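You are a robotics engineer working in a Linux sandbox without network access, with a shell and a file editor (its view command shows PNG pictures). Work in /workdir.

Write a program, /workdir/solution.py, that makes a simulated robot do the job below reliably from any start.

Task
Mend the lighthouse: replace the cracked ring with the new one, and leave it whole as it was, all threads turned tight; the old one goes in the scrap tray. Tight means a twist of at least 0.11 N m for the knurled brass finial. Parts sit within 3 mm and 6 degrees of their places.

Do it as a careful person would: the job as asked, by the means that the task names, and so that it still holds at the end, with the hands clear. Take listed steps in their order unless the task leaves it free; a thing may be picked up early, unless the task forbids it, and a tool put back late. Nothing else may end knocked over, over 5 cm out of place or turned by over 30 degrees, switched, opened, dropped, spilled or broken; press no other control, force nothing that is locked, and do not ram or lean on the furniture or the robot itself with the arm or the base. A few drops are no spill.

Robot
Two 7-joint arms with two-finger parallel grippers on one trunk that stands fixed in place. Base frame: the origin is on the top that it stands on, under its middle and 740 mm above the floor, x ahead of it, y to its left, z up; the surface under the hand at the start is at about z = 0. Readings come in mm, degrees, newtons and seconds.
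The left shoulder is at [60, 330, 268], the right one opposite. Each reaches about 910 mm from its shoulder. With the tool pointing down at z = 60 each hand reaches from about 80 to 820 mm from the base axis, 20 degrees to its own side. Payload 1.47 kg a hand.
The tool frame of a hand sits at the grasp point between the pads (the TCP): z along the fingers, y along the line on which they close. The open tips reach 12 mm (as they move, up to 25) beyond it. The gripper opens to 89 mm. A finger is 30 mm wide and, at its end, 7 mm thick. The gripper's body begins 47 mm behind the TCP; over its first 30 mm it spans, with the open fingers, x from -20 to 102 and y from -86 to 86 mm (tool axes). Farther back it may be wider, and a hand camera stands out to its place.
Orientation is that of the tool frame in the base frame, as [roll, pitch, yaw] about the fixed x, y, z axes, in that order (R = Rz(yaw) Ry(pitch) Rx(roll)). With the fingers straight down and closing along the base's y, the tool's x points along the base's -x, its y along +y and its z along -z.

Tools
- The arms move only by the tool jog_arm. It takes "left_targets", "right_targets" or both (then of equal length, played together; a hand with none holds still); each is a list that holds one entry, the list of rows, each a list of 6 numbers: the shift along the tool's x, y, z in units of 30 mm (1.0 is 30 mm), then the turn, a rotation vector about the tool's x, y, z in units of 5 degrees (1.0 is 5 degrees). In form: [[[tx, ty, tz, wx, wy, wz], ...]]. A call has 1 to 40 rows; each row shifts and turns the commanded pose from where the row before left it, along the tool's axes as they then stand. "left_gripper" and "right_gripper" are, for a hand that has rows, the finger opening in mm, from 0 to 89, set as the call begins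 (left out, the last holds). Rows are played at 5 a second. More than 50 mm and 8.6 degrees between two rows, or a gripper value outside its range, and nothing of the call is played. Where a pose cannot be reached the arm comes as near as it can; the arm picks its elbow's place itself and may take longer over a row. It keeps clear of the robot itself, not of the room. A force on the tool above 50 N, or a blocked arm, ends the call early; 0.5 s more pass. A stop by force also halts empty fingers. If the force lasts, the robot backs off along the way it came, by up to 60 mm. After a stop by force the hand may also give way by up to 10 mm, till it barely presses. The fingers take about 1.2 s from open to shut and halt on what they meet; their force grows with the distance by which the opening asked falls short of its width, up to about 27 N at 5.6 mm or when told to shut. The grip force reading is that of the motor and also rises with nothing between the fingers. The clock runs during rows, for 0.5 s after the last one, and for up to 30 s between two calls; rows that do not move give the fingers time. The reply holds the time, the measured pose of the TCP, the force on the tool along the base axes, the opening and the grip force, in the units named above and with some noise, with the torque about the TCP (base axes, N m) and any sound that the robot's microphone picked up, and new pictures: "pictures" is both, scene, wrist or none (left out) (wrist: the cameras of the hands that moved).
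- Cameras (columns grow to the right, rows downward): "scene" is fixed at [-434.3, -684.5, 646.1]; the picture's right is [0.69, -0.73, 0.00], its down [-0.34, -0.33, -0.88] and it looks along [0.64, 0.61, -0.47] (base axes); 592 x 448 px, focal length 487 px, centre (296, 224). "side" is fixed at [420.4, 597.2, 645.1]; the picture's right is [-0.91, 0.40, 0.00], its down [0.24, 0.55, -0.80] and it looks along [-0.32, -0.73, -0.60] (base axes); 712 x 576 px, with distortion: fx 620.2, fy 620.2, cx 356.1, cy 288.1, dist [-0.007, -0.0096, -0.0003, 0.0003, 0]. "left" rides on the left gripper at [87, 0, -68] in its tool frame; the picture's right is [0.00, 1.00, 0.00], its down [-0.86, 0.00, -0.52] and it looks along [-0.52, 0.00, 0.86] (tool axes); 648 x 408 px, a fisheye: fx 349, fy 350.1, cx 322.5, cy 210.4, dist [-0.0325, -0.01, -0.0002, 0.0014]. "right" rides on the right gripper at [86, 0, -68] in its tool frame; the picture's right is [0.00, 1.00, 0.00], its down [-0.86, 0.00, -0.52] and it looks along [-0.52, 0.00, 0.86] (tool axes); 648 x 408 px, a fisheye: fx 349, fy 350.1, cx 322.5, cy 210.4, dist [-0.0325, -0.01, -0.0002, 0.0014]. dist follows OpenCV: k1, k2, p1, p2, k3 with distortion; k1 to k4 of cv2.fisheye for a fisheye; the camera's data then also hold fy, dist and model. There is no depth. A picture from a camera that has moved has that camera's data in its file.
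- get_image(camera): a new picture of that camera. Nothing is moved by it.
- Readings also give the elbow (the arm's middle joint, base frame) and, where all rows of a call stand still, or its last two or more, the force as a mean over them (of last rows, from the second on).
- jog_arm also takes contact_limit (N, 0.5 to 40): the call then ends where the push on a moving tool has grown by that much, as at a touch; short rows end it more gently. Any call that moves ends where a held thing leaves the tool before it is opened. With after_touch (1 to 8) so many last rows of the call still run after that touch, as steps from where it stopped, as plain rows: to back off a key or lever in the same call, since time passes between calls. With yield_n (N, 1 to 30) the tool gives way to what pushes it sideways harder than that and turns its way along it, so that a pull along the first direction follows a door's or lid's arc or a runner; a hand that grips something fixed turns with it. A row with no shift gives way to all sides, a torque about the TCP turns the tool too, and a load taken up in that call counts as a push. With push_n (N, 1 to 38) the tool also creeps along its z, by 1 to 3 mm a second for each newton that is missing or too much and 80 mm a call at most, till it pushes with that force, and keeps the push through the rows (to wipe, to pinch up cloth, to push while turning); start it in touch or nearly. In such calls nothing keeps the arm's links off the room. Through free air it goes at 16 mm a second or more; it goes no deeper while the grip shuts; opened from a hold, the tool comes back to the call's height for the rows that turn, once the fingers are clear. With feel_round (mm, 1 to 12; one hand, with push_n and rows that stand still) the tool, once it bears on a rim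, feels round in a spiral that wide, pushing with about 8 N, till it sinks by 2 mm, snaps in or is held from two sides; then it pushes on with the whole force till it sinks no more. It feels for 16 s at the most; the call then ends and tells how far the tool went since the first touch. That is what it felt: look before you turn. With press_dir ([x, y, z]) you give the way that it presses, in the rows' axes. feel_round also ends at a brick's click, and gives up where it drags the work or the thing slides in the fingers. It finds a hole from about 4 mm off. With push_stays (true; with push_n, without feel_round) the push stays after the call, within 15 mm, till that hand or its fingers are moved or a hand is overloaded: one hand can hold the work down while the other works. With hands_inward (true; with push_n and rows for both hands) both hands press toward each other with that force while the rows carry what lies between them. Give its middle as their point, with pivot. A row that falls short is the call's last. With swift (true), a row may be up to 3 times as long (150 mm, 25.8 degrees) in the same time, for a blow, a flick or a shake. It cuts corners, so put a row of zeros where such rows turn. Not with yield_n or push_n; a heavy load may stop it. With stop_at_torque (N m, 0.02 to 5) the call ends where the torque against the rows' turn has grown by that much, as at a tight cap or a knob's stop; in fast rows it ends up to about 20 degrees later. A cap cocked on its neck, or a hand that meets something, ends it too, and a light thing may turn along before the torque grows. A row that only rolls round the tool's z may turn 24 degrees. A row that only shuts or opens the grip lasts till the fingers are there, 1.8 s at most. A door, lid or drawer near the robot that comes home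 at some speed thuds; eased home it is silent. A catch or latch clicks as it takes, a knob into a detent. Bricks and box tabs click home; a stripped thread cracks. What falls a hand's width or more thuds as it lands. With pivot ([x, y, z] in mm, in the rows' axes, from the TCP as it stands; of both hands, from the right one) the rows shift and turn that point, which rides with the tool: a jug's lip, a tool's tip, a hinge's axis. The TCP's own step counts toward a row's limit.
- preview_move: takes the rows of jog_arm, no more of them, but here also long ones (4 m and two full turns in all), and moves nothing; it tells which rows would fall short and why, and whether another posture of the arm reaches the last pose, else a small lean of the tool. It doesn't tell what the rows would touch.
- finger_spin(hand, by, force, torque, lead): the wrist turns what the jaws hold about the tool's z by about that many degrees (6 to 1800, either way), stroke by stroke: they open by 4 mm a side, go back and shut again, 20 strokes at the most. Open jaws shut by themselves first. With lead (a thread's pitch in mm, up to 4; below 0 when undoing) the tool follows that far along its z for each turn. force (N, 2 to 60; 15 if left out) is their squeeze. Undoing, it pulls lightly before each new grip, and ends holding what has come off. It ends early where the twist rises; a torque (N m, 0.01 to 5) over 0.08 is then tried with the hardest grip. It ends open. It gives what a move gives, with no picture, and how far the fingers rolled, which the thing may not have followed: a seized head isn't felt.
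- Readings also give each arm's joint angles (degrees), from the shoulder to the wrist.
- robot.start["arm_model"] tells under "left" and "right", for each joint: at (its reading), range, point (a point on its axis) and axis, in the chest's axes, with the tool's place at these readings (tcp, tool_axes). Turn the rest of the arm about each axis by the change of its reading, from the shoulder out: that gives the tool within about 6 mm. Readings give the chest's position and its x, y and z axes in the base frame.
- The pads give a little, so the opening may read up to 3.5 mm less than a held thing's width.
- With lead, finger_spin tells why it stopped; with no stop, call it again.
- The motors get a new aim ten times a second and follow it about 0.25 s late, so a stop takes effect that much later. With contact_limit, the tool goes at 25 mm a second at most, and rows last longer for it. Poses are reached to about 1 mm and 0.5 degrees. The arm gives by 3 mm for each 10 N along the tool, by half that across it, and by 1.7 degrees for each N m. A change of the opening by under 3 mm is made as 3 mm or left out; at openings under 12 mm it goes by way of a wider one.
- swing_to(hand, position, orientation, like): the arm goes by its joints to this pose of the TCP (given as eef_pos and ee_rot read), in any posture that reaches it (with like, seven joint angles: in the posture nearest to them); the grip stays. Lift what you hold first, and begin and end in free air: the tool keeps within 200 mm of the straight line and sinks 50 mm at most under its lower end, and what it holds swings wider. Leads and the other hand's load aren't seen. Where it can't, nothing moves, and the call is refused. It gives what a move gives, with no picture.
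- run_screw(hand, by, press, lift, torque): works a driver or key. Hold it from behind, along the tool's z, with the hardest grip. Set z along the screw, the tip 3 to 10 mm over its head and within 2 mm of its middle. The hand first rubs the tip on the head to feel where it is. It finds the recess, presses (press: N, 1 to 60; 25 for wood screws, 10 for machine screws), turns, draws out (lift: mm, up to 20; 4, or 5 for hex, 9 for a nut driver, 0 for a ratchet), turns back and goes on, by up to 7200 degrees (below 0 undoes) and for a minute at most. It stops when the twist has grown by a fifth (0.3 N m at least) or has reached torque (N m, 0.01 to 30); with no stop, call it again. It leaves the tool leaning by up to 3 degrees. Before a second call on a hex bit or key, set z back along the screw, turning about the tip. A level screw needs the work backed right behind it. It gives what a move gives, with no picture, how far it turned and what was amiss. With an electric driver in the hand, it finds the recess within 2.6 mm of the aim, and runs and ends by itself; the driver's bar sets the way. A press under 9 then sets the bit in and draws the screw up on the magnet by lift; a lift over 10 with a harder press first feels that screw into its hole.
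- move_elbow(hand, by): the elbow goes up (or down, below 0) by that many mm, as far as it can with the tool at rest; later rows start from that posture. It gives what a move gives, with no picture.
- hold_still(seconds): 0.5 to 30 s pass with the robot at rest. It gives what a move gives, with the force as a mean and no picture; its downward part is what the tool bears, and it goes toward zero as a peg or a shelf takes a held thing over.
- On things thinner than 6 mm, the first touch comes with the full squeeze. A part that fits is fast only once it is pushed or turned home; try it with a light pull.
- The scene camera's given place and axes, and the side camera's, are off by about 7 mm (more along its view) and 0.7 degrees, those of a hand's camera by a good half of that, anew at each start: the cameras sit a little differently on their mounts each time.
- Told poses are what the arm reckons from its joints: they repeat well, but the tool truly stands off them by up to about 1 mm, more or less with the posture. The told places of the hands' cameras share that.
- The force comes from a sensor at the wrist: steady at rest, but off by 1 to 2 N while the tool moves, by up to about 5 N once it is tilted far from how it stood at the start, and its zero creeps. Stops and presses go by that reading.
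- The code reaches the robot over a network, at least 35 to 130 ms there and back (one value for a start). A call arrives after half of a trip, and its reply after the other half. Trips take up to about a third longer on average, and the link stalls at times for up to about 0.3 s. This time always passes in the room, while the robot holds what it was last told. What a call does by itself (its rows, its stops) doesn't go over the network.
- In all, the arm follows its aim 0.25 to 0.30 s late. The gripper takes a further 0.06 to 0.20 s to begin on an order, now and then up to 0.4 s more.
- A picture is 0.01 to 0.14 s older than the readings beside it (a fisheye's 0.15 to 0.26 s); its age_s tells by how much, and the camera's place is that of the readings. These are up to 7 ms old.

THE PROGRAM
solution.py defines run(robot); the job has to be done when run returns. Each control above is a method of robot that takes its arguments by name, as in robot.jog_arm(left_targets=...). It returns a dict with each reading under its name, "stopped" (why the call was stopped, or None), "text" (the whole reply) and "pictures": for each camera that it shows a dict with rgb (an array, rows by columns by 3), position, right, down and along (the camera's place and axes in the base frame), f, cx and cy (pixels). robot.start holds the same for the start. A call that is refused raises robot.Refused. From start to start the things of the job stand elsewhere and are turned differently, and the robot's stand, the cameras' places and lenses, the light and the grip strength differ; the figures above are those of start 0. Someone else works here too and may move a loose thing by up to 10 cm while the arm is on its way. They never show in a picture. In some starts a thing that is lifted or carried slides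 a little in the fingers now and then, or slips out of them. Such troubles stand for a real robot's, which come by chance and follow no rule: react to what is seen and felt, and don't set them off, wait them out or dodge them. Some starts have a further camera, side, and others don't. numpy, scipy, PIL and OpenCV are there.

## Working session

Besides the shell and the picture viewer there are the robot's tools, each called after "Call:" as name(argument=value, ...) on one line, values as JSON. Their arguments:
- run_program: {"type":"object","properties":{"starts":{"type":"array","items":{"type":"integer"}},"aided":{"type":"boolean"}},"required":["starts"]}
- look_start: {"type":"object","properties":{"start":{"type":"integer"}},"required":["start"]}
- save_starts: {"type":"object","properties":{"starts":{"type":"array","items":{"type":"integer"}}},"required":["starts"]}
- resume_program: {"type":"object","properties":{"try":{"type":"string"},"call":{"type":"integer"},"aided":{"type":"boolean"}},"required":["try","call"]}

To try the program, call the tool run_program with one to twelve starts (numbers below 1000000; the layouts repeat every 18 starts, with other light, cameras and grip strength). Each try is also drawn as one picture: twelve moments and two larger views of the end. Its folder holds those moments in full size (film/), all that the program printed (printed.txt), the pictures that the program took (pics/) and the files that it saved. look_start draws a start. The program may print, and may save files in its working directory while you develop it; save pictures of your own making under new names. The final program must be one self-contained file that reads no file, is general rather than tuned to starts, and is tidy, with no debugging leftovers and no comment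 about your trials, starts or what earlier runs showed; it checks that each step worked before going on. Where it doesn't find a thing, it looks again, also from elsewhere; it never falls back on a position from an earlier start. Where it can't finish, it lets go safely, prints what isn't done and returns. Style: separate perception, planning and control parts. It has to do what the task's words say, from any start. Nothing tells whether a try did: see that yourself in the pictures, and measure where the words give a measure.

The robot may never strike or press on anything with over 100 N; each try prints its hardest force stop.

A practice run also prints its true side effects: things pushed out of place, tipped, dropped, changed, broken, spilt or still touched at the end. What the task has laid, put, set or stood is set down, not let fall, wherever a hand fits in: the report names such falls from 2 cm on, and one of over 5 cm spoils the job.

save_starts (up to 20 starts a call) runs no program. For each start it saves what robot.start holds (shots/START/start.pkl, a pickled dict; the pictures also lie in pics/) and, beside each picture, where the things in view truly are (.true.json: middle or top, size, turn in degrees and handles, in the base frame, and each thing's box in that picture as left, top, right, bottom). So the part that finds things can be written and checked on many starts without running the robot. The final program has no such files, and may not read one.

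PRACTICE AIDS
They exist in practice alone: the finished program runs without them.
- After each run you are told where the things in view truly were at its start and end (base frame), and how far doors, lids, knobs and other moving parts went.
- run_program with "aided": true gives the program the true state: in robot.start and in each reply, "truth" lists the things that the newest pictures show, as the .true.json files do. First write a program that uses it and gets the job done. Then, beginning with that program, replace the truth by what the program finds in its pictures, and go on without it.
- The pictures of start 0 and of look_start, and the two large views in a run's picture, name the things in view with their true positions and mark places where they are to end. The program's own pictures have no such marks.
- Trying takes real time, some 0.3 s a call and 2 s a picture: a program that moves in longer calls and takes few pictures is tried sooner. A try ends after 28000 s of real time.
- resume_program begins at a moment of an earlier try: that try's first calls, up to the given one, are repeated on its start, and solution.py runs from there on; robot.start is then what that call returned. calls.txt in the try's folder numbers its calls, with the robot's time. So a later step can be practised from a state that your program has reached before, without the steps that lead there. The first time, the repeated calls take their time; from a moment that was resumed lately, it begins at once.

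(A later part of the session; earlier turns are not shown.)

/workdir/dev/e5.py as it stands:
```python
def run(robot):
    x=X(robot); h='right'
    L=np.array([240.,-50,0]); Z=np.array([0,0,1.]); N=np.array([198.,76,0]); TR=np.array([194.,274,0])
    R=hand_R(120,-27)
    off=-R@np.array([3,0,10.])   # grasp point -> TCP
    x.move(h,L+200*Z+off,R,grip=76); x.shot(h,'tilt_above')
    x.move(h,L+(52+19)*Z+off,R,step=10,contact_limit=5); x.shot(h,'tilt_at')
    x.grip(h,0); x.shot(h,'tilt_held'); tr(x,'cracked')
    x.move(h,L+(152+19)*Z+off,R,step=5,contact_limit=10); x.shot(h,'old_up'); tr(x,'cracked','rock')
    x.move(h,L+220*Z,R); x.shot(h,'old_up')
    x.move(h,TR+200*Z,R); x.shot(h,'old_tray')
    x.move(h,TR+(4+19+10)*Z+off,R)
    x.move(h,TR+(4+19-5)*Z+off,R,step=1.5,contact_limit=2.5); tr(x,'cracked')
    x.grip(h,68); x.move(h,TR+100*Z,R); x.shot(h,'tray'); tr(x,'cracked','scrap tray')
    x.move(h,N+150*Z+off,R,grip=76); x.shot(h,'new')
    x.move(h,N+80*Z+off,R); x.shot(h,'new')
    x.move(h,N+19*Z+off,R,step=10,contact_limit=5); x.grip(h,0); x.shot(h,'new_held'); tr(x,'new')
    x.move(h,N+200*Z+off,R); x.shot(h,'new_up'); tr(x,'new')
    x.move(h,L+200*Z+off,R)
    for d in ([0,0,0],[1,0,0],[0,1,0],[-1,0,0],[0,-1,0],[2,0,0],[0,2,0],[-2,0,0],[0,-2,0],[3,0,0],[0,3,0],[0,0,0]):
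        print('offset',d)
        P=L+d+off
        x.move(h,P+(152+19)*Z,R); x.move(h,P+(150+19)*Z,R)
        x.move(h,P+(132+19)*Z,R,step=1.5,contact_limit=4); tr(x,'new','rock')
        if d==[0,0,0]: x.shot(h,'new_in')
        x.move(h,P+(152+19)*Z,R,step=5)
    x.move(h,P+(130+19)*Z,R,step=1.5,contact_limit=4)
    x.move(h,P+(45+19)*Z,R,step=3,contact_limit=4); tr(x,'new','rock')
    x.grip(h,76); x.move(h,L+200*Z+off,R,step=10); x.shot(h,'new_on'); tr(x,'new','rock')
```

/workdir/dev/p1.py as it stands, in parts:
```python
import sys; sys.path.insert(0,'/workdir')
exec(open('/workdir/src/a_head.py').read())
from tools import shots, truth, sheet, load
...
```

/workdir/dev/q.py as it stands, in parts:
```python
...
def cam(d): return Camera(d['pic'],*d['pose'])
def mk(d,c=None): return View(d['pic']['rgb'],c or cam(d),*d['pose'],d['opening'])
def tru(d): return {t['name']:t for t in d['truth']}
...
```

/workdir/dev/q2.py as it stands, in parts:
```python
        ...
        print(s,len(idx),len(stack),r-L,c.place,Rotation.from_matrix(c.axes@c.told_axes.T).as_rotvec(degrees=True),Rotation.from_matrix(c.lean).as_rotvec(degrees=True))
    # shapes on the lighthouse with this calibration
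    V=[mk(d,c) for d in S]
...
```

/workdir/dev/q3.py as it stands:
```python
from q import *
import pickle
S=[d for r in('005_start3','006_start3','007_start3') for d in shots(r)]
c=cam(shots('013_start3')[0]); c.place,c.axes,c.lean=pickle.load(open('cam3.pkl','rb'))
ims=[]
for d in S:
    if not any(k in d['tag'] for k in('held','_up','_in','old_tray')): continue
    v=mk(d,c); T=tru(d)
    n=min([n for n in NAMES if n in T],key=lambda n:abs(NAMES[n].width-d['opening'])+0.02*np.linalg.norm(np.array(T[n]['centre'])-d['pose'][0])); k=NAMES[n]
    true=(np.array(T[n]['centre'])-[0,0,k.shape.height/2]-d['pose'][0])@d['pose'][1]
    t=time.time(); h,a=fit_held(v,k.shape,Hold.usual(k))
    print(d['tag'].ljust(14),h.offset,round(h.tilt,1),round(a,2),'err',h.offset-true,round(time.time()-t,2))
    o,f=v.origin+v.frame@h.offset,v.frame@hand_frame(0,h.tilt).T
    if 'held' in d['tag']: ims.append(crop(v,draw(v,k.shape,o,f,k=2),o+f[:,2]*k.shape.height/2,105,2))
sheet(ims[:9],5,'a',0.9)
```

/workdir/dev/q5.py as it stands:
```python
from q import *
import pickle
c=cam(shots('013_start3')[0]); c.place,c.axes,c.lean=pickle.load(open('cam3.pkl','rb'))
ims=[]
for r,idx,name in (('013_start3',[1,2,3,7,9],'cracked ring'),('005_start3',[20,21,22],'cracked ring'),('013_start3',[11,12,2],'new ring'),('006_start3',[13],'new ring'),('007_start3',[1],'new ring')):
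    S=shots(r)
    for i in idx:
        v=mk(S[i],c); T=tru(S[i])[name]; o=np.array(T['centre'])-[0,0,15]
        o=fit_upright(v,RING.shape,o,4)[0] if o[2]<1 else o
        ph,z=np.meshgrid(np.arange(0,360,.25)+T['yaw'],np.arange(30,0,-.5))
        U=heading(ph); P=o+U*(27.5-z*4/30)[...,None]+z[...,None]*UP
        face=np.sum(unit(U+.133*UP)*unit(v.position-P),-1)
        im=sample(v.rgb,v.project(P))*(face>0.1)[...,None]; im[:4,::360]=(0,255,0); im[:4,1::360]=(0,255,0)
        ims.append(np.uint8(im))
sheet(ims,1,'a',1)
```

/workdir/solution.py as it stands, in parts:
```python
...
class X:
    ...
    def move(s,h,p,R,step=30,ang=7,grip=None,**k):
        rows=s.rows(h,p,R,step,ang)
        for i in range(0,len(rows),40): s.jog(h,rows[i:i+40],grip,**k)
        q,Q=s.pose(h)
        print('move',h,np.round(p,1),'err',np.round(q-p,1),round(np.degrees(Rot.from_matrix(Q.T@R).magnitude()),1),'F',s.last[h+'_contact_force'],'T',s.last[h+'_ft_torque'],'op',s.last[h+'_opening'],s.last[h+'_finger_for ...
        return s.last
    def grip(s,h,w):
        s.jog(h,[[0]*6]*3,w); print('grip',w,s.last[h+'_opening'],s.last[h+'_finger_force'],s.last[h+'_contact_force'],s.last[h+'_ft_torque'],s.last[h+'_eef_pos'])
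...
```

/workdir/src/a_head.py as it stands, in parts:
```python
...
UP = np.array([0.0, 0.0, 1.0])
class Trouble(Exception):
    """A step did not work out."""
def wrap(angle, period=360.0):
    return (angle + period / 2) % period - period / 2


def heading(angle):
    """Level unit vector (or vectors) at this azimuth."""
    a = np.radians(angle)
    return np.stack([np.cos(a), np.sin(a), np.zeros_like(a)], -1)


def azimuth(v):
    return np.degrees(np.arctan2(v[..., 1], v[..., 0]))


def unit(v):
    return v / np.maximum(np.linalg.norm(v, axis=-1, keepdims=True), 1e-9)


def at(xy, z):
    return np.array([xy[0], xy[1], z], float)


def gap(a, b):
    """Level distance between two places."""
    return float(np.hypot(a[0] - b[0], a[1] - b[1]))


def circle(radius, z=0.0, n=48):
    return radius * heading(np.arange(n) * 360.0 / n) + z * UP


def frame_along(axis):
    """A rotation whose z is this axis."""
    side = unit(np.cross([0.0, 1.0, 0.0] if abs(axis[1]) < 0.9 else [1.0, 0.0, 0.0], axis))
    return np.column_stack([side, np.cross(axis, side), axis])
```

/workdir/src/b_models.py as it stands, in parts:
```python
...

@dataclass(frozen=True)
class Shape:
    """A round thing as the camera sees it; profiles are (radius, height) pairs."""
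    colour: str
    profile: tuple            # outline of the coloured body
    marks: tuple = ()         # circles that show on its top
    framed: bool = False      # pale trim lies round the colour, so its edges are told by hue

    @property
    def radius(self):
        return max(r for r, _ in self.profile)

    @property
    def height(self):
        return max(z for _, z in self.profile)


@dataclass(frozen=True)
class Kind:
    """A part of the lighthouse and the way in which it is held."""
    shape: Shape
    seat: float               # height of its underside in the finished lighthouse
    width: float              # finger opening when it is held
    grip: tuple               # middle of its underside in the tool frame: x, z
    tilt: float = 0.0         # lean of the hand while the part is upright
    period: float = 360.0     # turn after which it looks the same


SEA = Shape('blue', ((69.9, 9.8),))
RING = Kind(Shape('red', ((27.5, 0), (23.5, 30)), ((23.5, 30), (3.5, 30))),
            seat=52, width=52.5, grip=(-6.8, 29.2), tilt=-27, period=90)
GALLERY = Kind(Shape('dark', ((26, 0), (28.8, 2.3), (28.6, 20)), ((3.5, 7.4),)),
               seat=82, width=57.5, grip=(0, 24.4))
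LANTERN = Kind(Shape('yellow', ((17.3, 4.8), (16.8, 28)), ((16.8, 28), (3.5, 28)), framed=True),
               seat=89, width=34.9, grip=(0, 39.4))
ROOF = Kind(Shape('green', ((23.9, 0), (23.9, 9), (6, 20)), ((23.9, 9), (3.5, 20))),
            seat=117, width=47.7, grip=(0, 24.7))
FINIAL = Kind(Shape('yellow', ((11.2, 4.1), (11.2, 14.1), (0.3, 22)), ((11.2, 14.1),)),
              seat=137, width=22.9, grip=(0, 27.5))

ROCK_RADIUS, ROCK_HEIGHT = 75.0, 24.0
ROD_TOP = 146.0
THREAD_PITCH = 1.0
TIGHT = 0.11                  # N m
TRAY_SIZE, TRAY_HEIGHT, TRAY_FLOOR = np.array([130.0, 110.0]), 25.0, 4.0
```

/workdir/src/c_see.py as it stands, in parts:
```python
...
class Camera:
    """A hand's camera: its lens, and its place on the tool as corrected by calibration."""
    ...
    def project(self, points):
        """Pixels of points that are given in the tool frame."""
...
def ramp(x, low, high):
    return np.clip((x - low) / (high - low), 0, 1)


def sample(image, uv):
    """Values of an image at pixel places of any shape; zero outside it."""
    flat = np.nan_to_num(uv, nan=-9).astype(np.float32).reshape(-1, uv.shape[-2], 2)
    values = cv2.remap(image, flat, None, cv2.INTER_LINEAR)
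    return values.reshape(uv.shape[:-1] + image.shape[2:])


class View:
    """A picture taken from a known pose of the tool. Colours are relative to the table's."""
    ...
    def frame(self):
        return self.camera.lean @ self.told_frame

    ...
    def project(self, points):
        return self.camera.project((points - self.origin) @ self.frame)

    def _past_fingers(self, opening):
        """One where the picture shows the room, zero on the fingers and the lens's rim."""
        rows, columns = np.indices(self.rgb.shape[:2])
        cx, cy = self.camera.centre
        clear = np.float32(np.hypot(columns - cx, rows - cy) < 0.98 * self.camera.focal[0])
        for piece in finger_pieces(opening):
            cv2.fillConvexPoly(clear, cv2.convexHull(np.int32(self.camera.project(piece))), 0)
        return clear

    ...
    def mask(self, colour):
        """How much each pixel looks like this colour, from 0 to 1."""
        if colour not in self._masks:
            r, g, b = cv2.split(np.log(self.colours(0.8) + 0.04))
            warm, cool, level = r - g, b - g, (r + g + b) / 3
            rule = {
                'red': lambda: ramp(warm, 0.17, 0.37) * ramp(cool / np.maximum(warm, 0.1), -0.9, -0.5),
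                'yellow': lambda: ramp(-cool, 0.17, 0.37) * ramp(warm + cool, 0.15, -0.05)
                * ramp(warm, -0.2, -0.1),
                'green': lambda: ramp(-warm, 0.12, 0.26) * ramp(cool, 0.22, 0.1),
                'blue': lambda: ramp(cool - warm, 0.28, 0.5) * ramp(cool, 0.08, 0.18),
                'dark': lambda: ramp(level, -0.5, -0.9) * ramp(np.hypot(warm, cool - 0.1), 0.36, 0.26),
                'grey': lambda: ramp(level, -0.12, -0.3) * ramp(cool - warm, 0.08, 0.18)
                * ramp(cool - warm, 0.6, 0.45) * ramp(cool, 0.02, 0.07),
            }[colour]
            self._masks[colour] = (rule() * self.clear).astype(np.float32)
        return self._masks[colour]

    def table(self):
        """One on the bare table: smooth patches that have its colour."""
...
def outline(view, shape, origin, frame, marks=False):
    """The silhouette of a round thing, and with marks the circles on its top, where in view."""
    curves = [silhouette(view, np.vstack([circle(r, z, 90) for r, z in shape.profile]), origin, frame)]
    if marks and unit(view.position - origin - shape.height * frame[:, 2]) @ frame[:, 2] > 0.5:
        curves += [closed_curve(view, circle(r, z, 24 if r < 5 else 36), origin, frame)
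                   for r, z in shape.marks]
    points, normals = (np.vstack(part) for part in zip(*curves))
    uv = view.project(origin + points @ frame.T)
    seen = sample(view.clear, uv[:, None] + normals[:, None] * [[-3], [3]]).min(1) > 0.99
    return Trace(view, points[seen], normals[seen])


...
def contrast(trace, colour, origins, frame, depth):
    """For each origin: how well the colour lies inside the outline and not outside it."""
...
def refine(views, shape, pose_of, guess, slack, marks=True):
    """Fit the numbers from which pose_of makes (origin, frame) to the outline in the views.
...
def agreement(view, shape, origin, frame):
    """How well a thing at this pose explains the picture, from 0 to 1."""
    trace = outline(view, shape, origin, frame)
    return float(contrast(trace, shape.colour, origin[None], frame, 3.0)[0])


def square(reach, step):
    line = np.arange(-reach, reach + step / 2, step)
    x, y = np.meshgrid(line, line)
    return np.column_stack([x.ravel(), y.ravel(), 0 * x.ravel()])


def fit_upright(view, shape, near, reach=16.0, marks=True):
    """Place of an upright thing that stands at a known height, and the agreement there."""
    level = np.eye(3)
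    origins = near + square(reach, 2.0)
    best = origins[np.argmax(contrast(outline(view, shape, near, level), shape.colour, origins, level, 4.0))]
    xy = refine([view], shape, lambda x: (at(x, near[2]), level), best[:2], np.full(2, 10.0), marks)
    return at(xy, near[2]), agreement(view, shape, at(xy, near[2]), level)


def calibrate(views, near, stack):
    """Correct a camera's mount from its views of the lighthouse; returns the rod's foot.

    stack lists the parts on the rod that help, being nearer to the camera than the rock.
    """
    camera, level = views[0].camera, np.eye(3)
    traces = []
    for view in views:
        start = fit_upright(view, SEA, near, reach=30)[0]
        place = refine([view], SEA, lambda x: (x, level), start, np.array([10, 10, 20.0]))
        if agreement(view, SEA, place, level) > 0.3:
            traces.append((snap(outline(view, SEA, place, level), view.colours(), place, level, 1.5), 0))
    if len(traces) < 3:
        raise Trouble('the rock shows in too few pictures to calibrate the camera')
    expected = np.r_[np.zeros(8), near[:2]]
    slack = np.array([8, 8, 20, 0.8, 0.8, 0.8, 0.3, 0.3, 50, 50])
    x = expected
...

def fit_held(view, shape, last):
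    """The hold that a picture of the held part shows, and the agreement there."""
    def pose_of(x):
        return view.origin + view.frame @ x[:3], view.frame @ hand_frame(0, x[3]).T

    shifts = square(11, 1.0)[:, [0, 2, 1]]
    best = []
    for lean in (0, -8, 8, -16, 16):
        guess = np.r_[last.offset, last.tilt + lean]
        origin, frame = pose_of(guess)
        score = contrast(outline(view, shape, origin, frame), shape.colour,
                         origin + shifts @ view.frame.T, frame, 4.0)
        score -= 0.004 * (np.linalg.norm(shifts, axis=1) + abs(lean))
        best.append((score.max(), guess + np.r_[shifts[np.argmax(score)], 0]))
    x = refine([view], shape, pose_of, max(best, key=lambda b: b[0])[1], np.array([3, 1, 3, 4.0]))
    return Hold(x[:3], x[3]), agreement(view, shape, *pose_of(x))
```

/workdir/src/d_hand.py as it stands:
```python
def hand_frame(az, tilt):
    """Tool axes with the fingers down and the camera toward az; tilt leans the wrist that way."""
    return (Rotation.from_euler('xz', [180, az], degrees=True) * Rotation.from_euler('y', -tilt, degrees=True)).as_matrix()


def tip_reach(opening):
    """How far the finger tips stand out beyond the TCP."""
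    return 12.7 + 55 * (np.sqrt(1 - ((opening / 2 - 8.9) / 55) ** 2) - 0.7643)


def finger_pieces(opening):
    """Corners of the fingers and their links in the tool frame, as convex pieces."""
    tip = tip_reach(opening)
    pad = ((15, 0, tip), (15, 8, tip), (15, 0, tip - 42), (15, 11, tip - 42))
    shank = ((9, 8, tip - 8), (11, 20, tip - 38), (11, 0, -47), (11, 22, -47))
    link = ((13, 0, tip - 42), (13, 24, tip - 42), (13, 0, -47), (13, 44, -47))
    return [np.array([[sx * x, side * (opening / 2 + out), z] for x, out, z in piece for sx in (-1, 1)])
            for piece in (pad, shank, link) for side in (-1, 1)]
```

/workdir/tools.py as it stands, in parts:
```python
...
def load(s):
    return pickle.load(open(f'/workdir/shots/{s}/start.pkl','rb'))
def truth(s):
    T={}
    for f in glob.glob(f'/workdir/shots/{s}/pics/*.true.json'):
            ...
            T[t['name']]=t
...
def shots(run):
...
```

View /workdir/v/a.png

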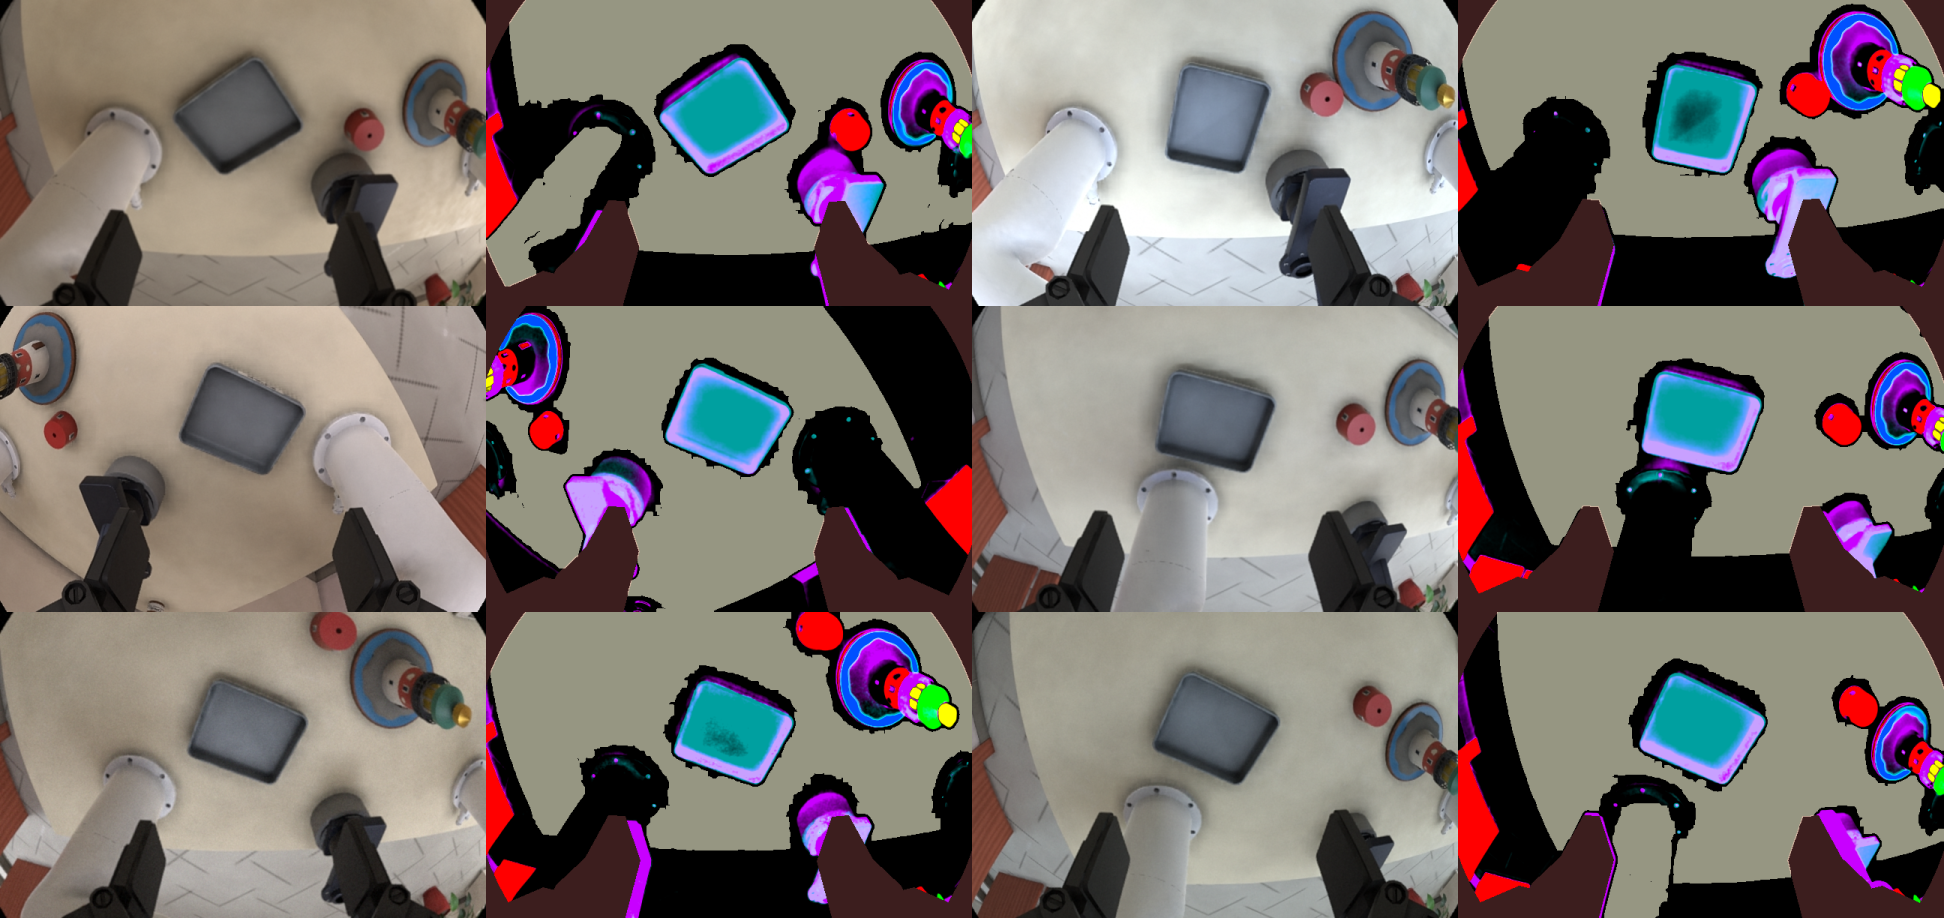

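```bash
cd /workdir/dev && python3 q5.py
```

```text
(no output)
```

View /workdir/v/a.png

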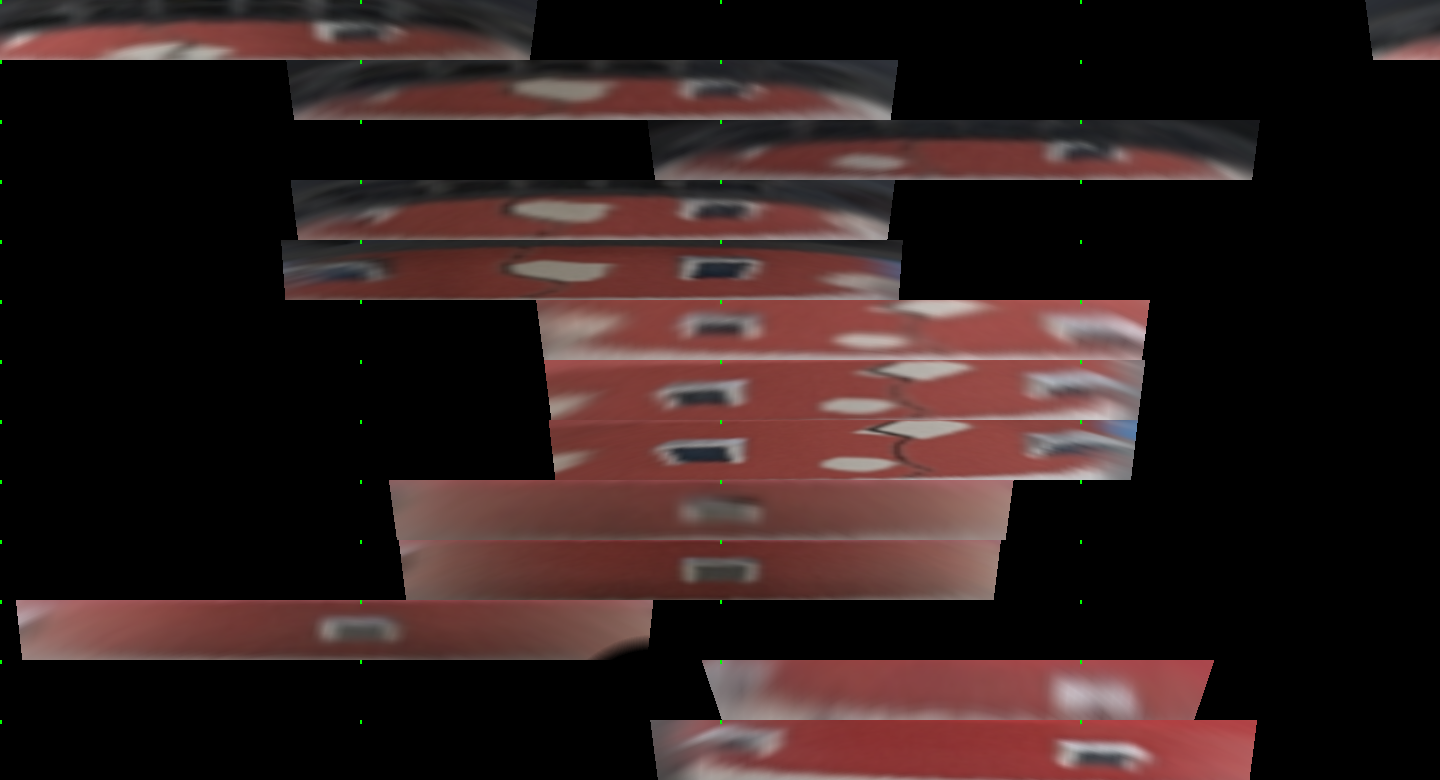

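```bash
cd /workdir && python3 - <<'E'
import re
b=open('src/b_models.py').read()
b=b.replace('''    framed: bool = False      # pale trim lies round the colour, so its edges are told by hue

    @property
    def radius(self):
        return max(r for r, _ in self.profile)

    @property
    def height(self):
        return max(z for _, z in self.profile)
''','''    framed: bool = False      # pale trim lies round the colour, so its edges are told by hue
    flats: tuple = (0, 0)     # half lengths of the straight sides of an oblong thing
    bare: float = 0.0         # radius within which the colour is missing

    @property
    def radius(self):
        return max(r for r, _ in self.profile) + min(self.flats)

    @property
    def height(self):
        return max(z for _, z in self.profile)

    def body(self):
        points = np.vstack([circle(r, z, 90) for r, z in self.profile])
        return points + np.sign(points) * at(self.flats, 0)
''')
b=b.replace("SEA = Shape('blue', ((69.9, 9.8),))\n","SEA = Shape('blue', ((69.9, 9.8),), bare=56)\nTRAY = Shape('grey', ((8, 25),), framed=True, flats=(57, 47))\n")
b=b.replace("TRAY_SIZE, TRAY_HEIGHT, TRAY_FLOOR = np.array([130.0, 110.0]), 25.0, 4.0","TRAY_FLOOR = 4.0\nWINDOW_HEIGHTS = np.arange(12.0, 18.5)")
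b+=open('src/d_hand.py').read().lstrip('\n').join(['\n\n',''])
open('src/b_models.py','w').write(re.sub(r'\n{4,}','\n\n\n',b))
a=open('src/a_head.py').read()
a=a.replace('''def frame_along''','''def turned(angle):
    return Rotation.from_euler('z', angle, degrees=True).as_matrix()


def frame_along''')
open('src/a_head.py','w').write(a)
c=open('src/c_see.py').read()
c=c.replace("np.vstack([circle(r, z, 90) for r, z in shape.profile])","shape.body()")
c=c.replace("'grey': lambda: ramp(level, -0.12, -0.3)","'grey': lambda: ramp(level, 0.0, -0.18)")
c=c.replace('''    def _past_fingers(self''','''    def hide(self, shape, origin, frame):
        """Leave out the part of the picture that this thing covers."""
        hull = cv2.convexHull(np.int32(self.project(origin + shape.body() @ frame.T)))
        cv2.fillConvexPoly(self.clear, hull, 0)
        cv2.polylines(self.clear, [hull], True, 0, 7)

    def _past_fingers(self''')
i=c.index('def fit_upright'); j=c.index('def calibrate')
c=c[:i]+'''@dataclass(frozen=True)
class Sighting:
    place: np.ndarray         # middle of the underside
    yaw: float                # of an oblong thing
    score: float


def fit_upright(view, shape, near, reach=16.0):
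    """Find an upright thing that stands at a known height, within reach of where it is expected."""
    oblong = any(shape.flats)
    origins = near + square(reach, max(2.0, reach / 12))
    coarse = []
    for yaw in range(0, 180, 8) if oblong else [0]:
        score = contrast(outline(view, shape, near, turned(yaw)), shape.colour, origins, turned(yaw), 4.0)
        coarse.append((score.max(), *origins[np.argmax(score), :2], yaw))
    x = refine([view], shape, lambda x: (at(x, near[2]), turned(x[2])), max(coarse)[1:],
               np.array([10, 10, 10 if oblong else 0.01]))
    place = at(x, near[2])
    return Sighting(place, x[2], agreement(view, shape, place, turned(x[2])))


PLAN_STEP = 4.0
PLAN = np.stack(np.meshgrid(np.arange(-100, 760, PLAN_STEP), np.arange(-800, 800, PLAN_STEP), 0.0,
                            indexing='ij'), -1)[:, :, 0]


def from_above(view, image, z=0.0):
    """An image of this view, laid out as a plan of the level z."""
    return sample(image, view.project(PLAN + z * UP))


def band_mean(plan, inner, outer):
    """Mean of a plan between two radii round each of its points."""
    n = int(outer / PLAN_STEP)
    radius = PLAN_STEP * np.hypot(*np.mgrid[-n:n + 1, -n:n + 1])
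    band = np.float32((radius >= inner) & (radius <= outer))
    return cv2.filter2D(plan, -1, band / band.sum(), borderType=cv2.BORDER_CONSTANT)


def search(view, shape, count=3):
    """Likely places of a thing on the table: its colour and outline, with bare table round it."""
    r = shape.radius
    colour = from_above(view, view.mask(shape.colour), shape.height / 2)
    inside = band_mean(colour, shape.bare, max(0.7 * r, 1.2 * shape.bare))
    alone = 1 - band_mean(colour, r + 22, r + 40)
    on_table = ramp(band_mean(from_above(view, view.table()), r + 15, r + 70), 0.1, 0.4)
    promise = inside * alone * on_table
    sightings = []
    while len(sightings) < count and promise.max() > 0.15:
        cell = np.unravel_index(np.argmax(promise), promise.shape)
        seen = fit_upright(view, shape, PLAN[cell], reach=max(12, r / 2))
        sightings.append(replace(seen, score=seen.score * on_table[cell]))
        promise[np.linalg.norm(PLAN - PLAN[cell], axis=2) < r + 20] = 0
    return sightings


def window_votes(view, place):
    """For each whole degree of a quarter turn: how well a ring's windows fit there."""
    angle, z = np.meshgrid(np.arange(360.0), WINDOW_HEIGHTS)
    radius = np.interp(z, *np.transpose(RING.shape.profile)[::-1]) + 0.7
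    points = place + heading(angle) * radius[..., None] + z[..., None] * UP
    uv = view.project(points)
    facing = np.sum(unit(heading(angle) + 0.13 * UP) * unit(view.position - points), -1)
    weight = (ramp(facing, 0.25, 0.5) * (sample(view.clear, uv) > 0.99)).mean(0)
    colours = np.log(sample(view.colours(), uv) + 0.04)
    red, level = (colours[..., 0] - colours[..., 1]).mean(0), colours.mean(2).min(0)

    def mean(values, first, last):
        return np.mean([np.roll(values, -k) for k in range(first, last + 1)], 0)

    inside = mean(red, -9, 9)
    gain = np.minimum(mean(red, -17, -11), mean(red, 11, 17)) + mean(red, -17, 17) * 0 - inside
    glazed = 0.25 + 0.75 * ramp(mean(level, -4, 4), -0.5, -1.1)
    return (np.clip(gain, 0, None) * glazed * mean(weight, -12, 12)).reshape(4, 90).sum(0)


def window_yaw(votes):
    """The yaw that the votes favour, or None where they are too weak."""
    peak = int(np.argmax(votes))
    if votes[peak] < 0.04:
        return None
    off = wrap(np.arange(90) - peak, 90)
    weight = np.clip(votes - 0.5 * votes[peak], 0, None) * (abs(off) < 12)
    return float(peak + weight @ off / weight.sum())


class TableMap:
    """Where bare table has been seen."""

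    def __init__(self):
        self.bare = np.zeros(PLAN.shape[:2], np.float32)

    def add(self, view):
        steep = unit(view.position - PLAN)[..., 2] > 0.6
        self.bare = np.maximum(self.bare, from_above(view, view.table()) * steep)

    def room(self, known):
        """A plan of the distance to the nearest large unknown area; known lists (place, radius)."""
        unknown = self.bare < 0.5
        for place, radius in known:
            unknown &= np.linalg.norm(PLAN[..., :2] - place[:2], axis=2) > radius
        unknown = cv2.morphologyEx(np.uint8(unknown), cv2.MORPH_OPEN, np.ones((7, 7), np.uint8))
        return cv2.distanceTransform(1 - unknown, cv2.DIST_L2, 3) * PLAN_STEP


def read_plan(plan, points):
    cells = np.int32(np.round((points[..., :2] - PLAN[0, 0, :2]) / PLAN_STEP))
    cells = np.clip(cells, 0, np.array(plan.shape) - 1)
    return plan[cells[..., 0], cells[..., 1]]


'''+c[j:]
c=c.replace("start = fit_upright(view, SEA, near, reach=30)[0]","start = fit_upright(view, SEA, near, reach=30).place")
c=c.replace(" + mean(red, -17, 17) * 0","")
open('src/c_see.py','w').write(c)
E
rm src/d_hand.py; sed -i 's/\[a-d\]_/[a-c]_/' dev/q.py
cat > dev/q6.py <<'E'
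from q import *
for s in range(6):
    S=[d for d in shots(f'010_start{s}') if d['pose'] is not None]; T=truth(s)
    C={}
    for d in S:
        if 'survey' not in d['tag'] and 'tray' not in d['tag']: continue
        v=mk(d); t=time.time()
        out=[]
        for shape,name in((SEA,'cracked ring'),(RING.shape,'new ring'),(TRAY,'mayak scrap')):
            P=at(T[name].get('centre',T[name].get('top')),0)
            out.append(shape.colour+' '+' '.join(f"{gap(g.place,P):.0f}/{g.score:.2f}"+(f"/{wrap(g.yaw-T[name]['yaw'],180):.0f}" if shape is TRAY and gap(g.place,P)<30 else '') for g in search(v,shape)))
        print(s,d['tag'],' | '.join(o.ljust(34) for o in out),round(time.time()-t,1))
E
cat > dev/q7.py <<'E'
from q import *
import pickle
c=cam(shots('013_start3')[0]); c.place,c.axes,c.lean=pickle.load(open('cam3.pkl','rb'))
for r,idx,name in (('013_start3',[1,2,3,7,9],'cracked ring'),('005_start3',[20,21,22],'cracked ring'),('013_start3',[11,12,2],'new ring'),('006_start3',[13],'new ring'),('007_start3',[1],'new ring')):
    S=shots(r)
    for i in idx:
        v=mk(S[i],c); T=tru(S[i])[name]; o=np.array(T['centre'])-[0,0,15]
        o=fit_upright(v,RING.shape,o,4).place if o[2]<1 or r[2]=='5' else at(fit_upright(v,SEA,at(o,0),4).place,52)
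        w=window_votes(v,o); y=window_yaw(w)
        off=wrap(np.arange(90)-T['yaw'],90)
        print(r,i,name,y and round(wrap(y-T['yaw'],90),1),'true',w[abs(off)<10].max().round(3),'false',w[abs(off)>15].max().round(3))
E
cd dev; python3 q6.py; python3 q7.py
```

```text
0 survey blue 4/0.84                        | red 2/0.83 113/0.31 21/0.24        | grey 3/0.68/-1 35/0.29 759/0.08    0.9
0 survey blue 5/0.47                        | red 7/0.92 206/0.17                | grey 3/0.73/-0 318/0.23 291/0.36   0.9
0 tray blue 1/0.74                        | red 1/0.91 199/0.32 680/0.17       | grey 3/0.86/0 259/0.45 245/0.49    0.9
1 survey blue 4/0.80                        | red 5/0.21 63/0.18 380/0.18        | grey 6/0.59/-1 567/0.09 36/0.38    1.0
1 survey blue 5/0.64                        | red 8/0.63 148/0.43 124/0.22       | grey 6/0.85/0 269/0.33 38/0.30     0.8
1 tray blue 3/0.82                        | red 4/0.88 603/0.47 17/0.16        | grey 4/0.93/0 243/0.38 42/0.33     0.9
2 survey blue 5/0.73                        | red 6/0.96 122/0.39 22/0.36        | grey 7/0.76/-0 269/0.23 235/0.20   0.7
2 survey blue 3/0.82                        | red 3/0.80 122/0.12                | grey 10/0.76/-0 196/0.31 45/0.25   0.8
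2 tray blue 6/0.80                        | red 5/0.95 13/0.32 139/0.17        | grey 6/0.93/-1 260/0.40 231/0.36   0.8
3 survey blue 3/0.80                        | red 3/0.72 89/0.22 15/0.35         | grey 5/0.71/-1 345/0.41 37/0.35    0.9
3 survey blue 9/0.68                        | red 5/0.95 172/0.34 152/0.20       | grey 7/0.80/0 405/0.39 30/0.21/89  0.9
3 tray blue 2/0.78                        | red 1/0.96 190/0.36 26/0.20        | grey 3/0.92/-0 458/0.48 387/0.21   0.9
4 survey blue 13/0.78                       | red 17/0.92 119/0.27 41/0.22       | grey 22/0.68/1 254/0.28 22/0.22/-1 0.8
4 survey blue 10/0.75                       | red 8/0.88 166/0.39 28/0.25        | grey 9/0.85/0 298/0.34 55/0.30     0.7
4 tray blue 6/0.73                        | red 6/0.82 573/0.49 109/0.06       | grey 9/0.55/0 259/0.28 312/0.13    0.8
5 survey blue 2/0.77                        | red 0/0.97 132/0.17 16/0.35        | grey 3/0.69/1 311/0.37 39/0.33     0.8
5 survey blue 10/0.62                       | red 9/0.96 210/0.44 171/0.22       | grey 8/0.86/1 444/0.22 351/0.27    0.9
5 tray blue 9/0.74                        | red 7/0.91 206/0.44 25/0.17        | grey 4/0.93/1 435/0.34 63/0.24     0.8
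013_start3 1 cracked ring -0.3 true 0.112 false 0.027
013_start3 2 cracked ring -0.5 true 0.115 false 0.076
013_start3 3 cracked ring -0.3 true 0.103 false 0.065
013_start3 7 cracked ring -0.0 true 0.216 false 0.079
013_start3 9 cracked ring 0.4 true 0.617 false 0.104
005_start3 20 cracked ring 0.0 true 0.153 false 0.051
005_start3 21 cracked ring -0.1 true 0.285 false 0.072
005_start3 22 cracked ring -0.2 true 0.531 false 0.059
013_start3 11 new ring 0.2 true 0.087 false 0.0
013_start3 12 new ring -0.1 true 0.444 false 0.0
013_start3 2 new ring -0.4 true 0.2 false 0.0
006_start3 13 new ring None true 0.0 false 0.0
007_start3 1 new ring -1.7 true 0.172 false 0.0
```

```bash
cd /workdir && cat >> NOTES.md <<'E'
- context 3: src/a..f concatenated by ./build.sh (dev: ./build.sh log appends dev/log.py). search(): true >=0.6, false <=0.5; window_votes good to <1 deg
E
python3 - <<'E'
b=open('src/b_models.py').read()
b=b.rstrip('\n')+'''


def box_points(xs, ys, zs, spacing=22.0):
    lines = [np.linspace(low, high, int(np.ceil((high - low) / spacing)) + 1) for low, high in (xs, ys, zs)]
    return np.stack(np.meshgrid(*lines), -1).reshape(-1, 3)


def hand_points(opening):
    """Points that span the fingers, the gripper, its camera and the wrist, in the tool frame."""
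    return np.vstack(finger_pieces(opening)
                     + [box_points((-20, 20), (-86, 86), (-47, -47)), box_points((40, 104), (-32, 32), (-77, -50))]
                     + [circle(50, z, 12) for z in (-95, -140, -190, -250)])


@dataclass(frozen=True)
class Block:
    """Something that the hand keeps clear of: an upright cylinder or a rounded box."""
    place: np.ndarray         # middle of its underside
    radius: float
    height: float
    flats: tuple = (0, 0)
    yaw: float = 0.0

    def level_distance(self, points):
        q = (points - self.place) @ turned(self.yaw) if self.yaw else points - self.place
        return np.linalg.norm(np.maximum(abs(q[..., :2]) - self.flats, 0), axis=-1) - self.radius

    def distance(self, points):
        level = self.level_distance(points)
        upright = abs(points[..., 2] - self.place[2] - self.height / 2) - self.height / 2
        return np.hypot(np.maximum(level, 0), np.maximum(upright, 0)) + np.minimum(np.maximum(level, upright), 0)


SHOULDERS = {'left': at((60, 330), 0), 'right': at((60, -330), 0)}
ROBOT_BLOCKS = [Block(at((0, 0), 0), 45, 80), Block(at((-18, 0), 80), 4, 20, (92, 24))] \\
    + [Block(at((-9 - 18 * k, 0), 100 + 75 * k), 20, 75) for k in range(4)] \\
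    + [Block(shoulder, 62, 330) for shoulder in SHOULDERS.values()]
'''
open('src/b_models.py','w').write(b)
c=open('src/c_see.py').read()
i=c.index('@dataclass(frozen=True)\nclass Hold')
c=c[:i]+'''def fit_held(view, shape, last):
    """The hold that a picture of the held part shows, and the agreement there."""
    sight = unit((last.offset - shape.height / 2 * UP - view.camera.place) * [1, 0, 1])
    ways = np.array([np.cross([0, 1, 0], sight), [0, 1, 0], sight])

    def hold_of(x):
        return Hold(last.offset + x[:3] @ ways, last.tilt + x[3])

    def pose_of(x):
        return hold_of(x).pose(view.origin, view.frame)

    shifts = square(12, 1.0)[:, [0, 2, 1]]
    coarse = []
    for lean in (0, -8, 8, -16, 16):
        origin, frame = pose_of(np.array([0, 0, 0, lean]))
        score = contrast(outline(view, shape, origin, frame), shape.colour,
                         origin + shifts @ ways @ view.frame.T, frame, 4.0)
        score -= 0.004 * (abs(shifts[:, 0]) + abs(lean)) + 0.3 / shape.radius * abs(shifts[:, 2])
        coarse.append((score.max(), *shifts[np.argmax(score)], lean))
    x = refine([view], shape, pose_of, max(coarse)[1:], np.array([3, 1, shape.radius / 16, 3]))
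    return hold_of(x), agreement(view, shape, *pose_of(x))


def shows_something(view, place, radius):
    """Whether any of the job's things shows on the table round this place."""
    points = np.stack([place + circle(r, 8) for r in np.arange(5, radius, 5)])
    uv = view.project(points)
    coloured = sum(view.mask(colour) for colour in ('red', 'yellow', 'green', 'blue', 'grey', 'dark'))
    return np.mean(sample(coloured * view.clear, uv) > 0.7) > 0.03
'''
open('src/c_see.py','w').write(c)
b=open('src/b_models.py').read()
b=b.replace('''def tip_reach(''','''@dataclass(frozen=True)
class Stance:
    """A pose of the tool. az is not wrapped: less the arm's bearing, it is the wrist's roll."""
    point: np.ndarray
    az: float
    tilt: float = 0.0

    @property
    def frame(self):
        return hand_frame(self.az, self.tilt)

    def shifted(self, by):
        return replace(self, point=self.point + by)

    def at_height(self, z):
        return replace(self, point=at(self.point, z))


@dataclass(frozen=True)
class Hold:
    """How a part lies in the fingers."""
    offset: np.ndarray        # middle of its underside, in the tool frame
    tilt: float               # lean of the hand at which the part is upright

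    @staticmethod
    def usual(kind):
        return Hold(np.array([kind.grip[0], 0, kind.grip[1]]), kind.tilt)

    def pose(self, origin, frame):
        """Origin and axes of the part, given those of the tool."""
        return origin + frame @ self.offset, frame @ hand_frame(0, self.tilt).T

    def stance(self, place, az):
        """The stance in which the part stands upright at this place."""
        return Stance(place - hand_frame(az, self.tilt) @ self.offset, az, self.tilt)


def tip_reach(''')
b=b.replace('''    return (Rotation.from_euler('xz', [180, az], degrees=True) * Rotation.from_euler('y', -tilt, degrees=True)).as_matrix()''','''    return Rotation.from_euler('yxz', [-tilt, 180, az], degrees=True).as_matrix()''')
b=b.replace('''    period: float = 360.0     # turn after which it looks the same
''','''    period: float = 360.0     # turn after which it looks the same
    spare: float = 16.0       # how much wider than it the fingers open to take it
''').replace("tilt=-27, period=90)","tilt=-27, period=90, spare=23)")
open('src/b_models.py','w').write(b)
E
cat > src/d_plan.py <<'E'
# ======================================================================================
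# Planning
# ======================================================================================

LOW_WAY, HIGH_WAY, REST_HEIGHT = 225.0, 345.0, 400.0    # heights of the TCP on its way
MOST_ROLL = 145.0                                       # of the wrist, either way


@dataclass(eq=False)
class Thing:
    """What is known of a thing: where is 'rod', 'table', 'tray', 'hand' or 'lost'."""
    name: str
    shape: Shape
    where: str = 'lost'
    place: np.ndarray = None  # middle of its underside, as last known
    yaw: float = 0.0          # of a part: how far it is turned from the way it belongs
    kind: Kind = None


def new_part(name, kind, where):
    return Thing(name, kind.shape, where, kind=kind)


class Scene:
    """The things of the job and the table round them."""

    def __init__(self):
        self.rock, self.tray = Thing('lighthouse', SEA), Thing('scrap tray', TRAY)
        self.old, self.new = new_part('cracked ring', RING, 'rod'), new_part('new ring', RING, 'lost')
        self.upper = [new_part(name, kind, 'rod') for name, kind in
                      (('gallery', GALLERY), ('lantern', LANTERN), ('roof', ROOF), ('finial', FINIAL))]
        self.finial = self.upper[-1]
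        self.parts = [self.old, self.new] + self.upper
        self.table = TableMap()
        self.shunned = []     # spots that turned out to be taken

    def seat(self, part):
        return at(self.rock.place, part.kind.seat)

    def place_of(self, part):
        return self.seat(part) if part.where == 'rod' else part.place

    def stack(self):
        return [part for part in self.parts if part.where == 'rod']

    def blocks(self, without=()):
        blocks = ROBOT_BLOCKS + self.shunned
        if self.rock.place is not None and self.rock not in without:
            top = max([RING.seat] + [p.kind.seat + p.shape.height for p in self.stack()])
            blocks = blocks + [Block(self.rock.place, radius, height) for radius, height in
                               ((ROCK_RADIUS, ROCK_HEIGHT), (33, top), (12, ROD_TOP))]
        if self.tray.where == 'table' and self.tray not in without:
            blocks = blocks + [Block(self.tray.place, 8, TRAY.height, TRAY.flats, self.tray.yaw)]
        return blocks + [Block(p.place, p.shape.radius, p.shape.height) for p in self.parts
                         if p.where in ('table', 'tray') and p not in without]

    def room(self):
        """A plan of the distance to what has not been seen as table or as a known thing."""
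        return self.table.room([(b.place, b.radius + np.hypot(*b.flats) + 35) for b in self.blocks()])


def way(shoulder, stances, step, turn):
    """Stances at short intervals along a way through these, swinging round the shoulder."""
    ends = np.array([[azimuth(s.point - shoulder), gap(s.point, shoulder), s.point[2], s.az, s.tilt]
                     for s in stances])
    steps = []
    for first, last in zip(ends, ends[1:]):
        change = last - first
        length = np.linalg.norm([np.radians(change[0]) * max(first[1], last[1]), *change[1:3]])
        count = int(np.ceil(max(length / step, np.hypot(*change[3:]) / turn)))
        steps += [Stance(shoulder + radius * heading(bearing) + z * UP, az, tilt)
                  for bearing, radius, z, az, tilt in np.linspace(first, last, count + 1)[1:]]
    return steps or list(stances[-1:])


@dataclass(frozen=True)
class Visit:
    """How a hand goes in to a place: from ready, in free air, to goal, where it may roll by sweep."""
    arm: object
    place: np.ndarray
    ready: Stance
    goal: Stance
    sweep: float = 0.0
    cost: float = 0.0

    def stances(self):
        rolled = [replace(self.goal, az=self.goal.az + self.sweep * share) for share in (0.5, 1)]
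        return [self.ready, self.goal] + (rolled if self.sweep else [])


def make_visit(arm, place, where, hold, az, sweep=0.0):
    """Onto the rod the hand goes straight down, onto the table along its fingers."""
    goal = hold.stance(place, az)
    back = (ROD_TOP + 24 - place[2]) * UP if where == 'rod' else -105 * goal.frame[:, 2]
    return Visit(arm, place, goal.shifted(back), goal, sweep)


class Planner:
    """Chooses the arm, the way round of its hand and the spots where parts are parked."""

    def __init__(self, scene, arms, can_do):
        """can_do tells whether an arm reaches all through a visit."""
        self.scene, self.arms, self.can_do = scene, arms, can_do
        self.failed = []      # visits that went wrong, to be done in another way if there is one

    # ---- costs

    @staticmethod
    def strain(arm, stance):
        """How awkward a stance is for the arm."""
        roll = abs(stance.az - arm.bearing(stance.point))
        wrist = stance.point - 200 * stance.frame[:, 2]
        reach = gap(wrist, arm.shoulder)
        return (np.inf if roll > MOST_ROLL else 0.6 * (roll / 90) ** 2) + ((reach - 380) / 250) ** 2 \
            + 3 * ramp(reach, 220, 130)

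    @staticmethod
    def crowding(stance, cloud, blocks, room):
        """How near the hand comes to known things, and how much of it hangs low over unknown ones."""
        points = stance.point + cloud @ stance.frame.T
        clearance = min(block.distance(points).min() for block in blocks)
        unknown = ramp(read_plan(room, points), 40, 0) * (points[:, 2] < HIGH_WAY - 55)
        return np.inf if clearance < 0 else 5 * ramp(clearance, 35, 0) ** 2 + 12 * unknown.mean()

    def priced(self, visits, opening, without, extra=lambda visit: 0.0):
        """The visits that seem possible, cheapest first."""
        cloud, blocks, room = hand_points(opening), self.scene.blocks(without), self.scene.room()
        priced = []
        for visit in visits:
            cost = max(self.strain(visit.arm, s) for s in visit.stances()) + extra(visit)
            cost += sum(3 for f in self.failed if f.arm is visit.arm and gap(f.place, visit.place) < 25
                        and abs(f.goal.az - visit.goal.az) < 25)
            if cost < np.inf:
                cost += max(self.crowding(s, cloud, blocks, room) for s in visit.stances())
            if cost < np.inf:
                priced.append(replace(visit, cost=cost))
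        return sorted(priced, key=lambda visit: visit.cost)

    @staticmethod
    def azimuths(arm, place, step=10):
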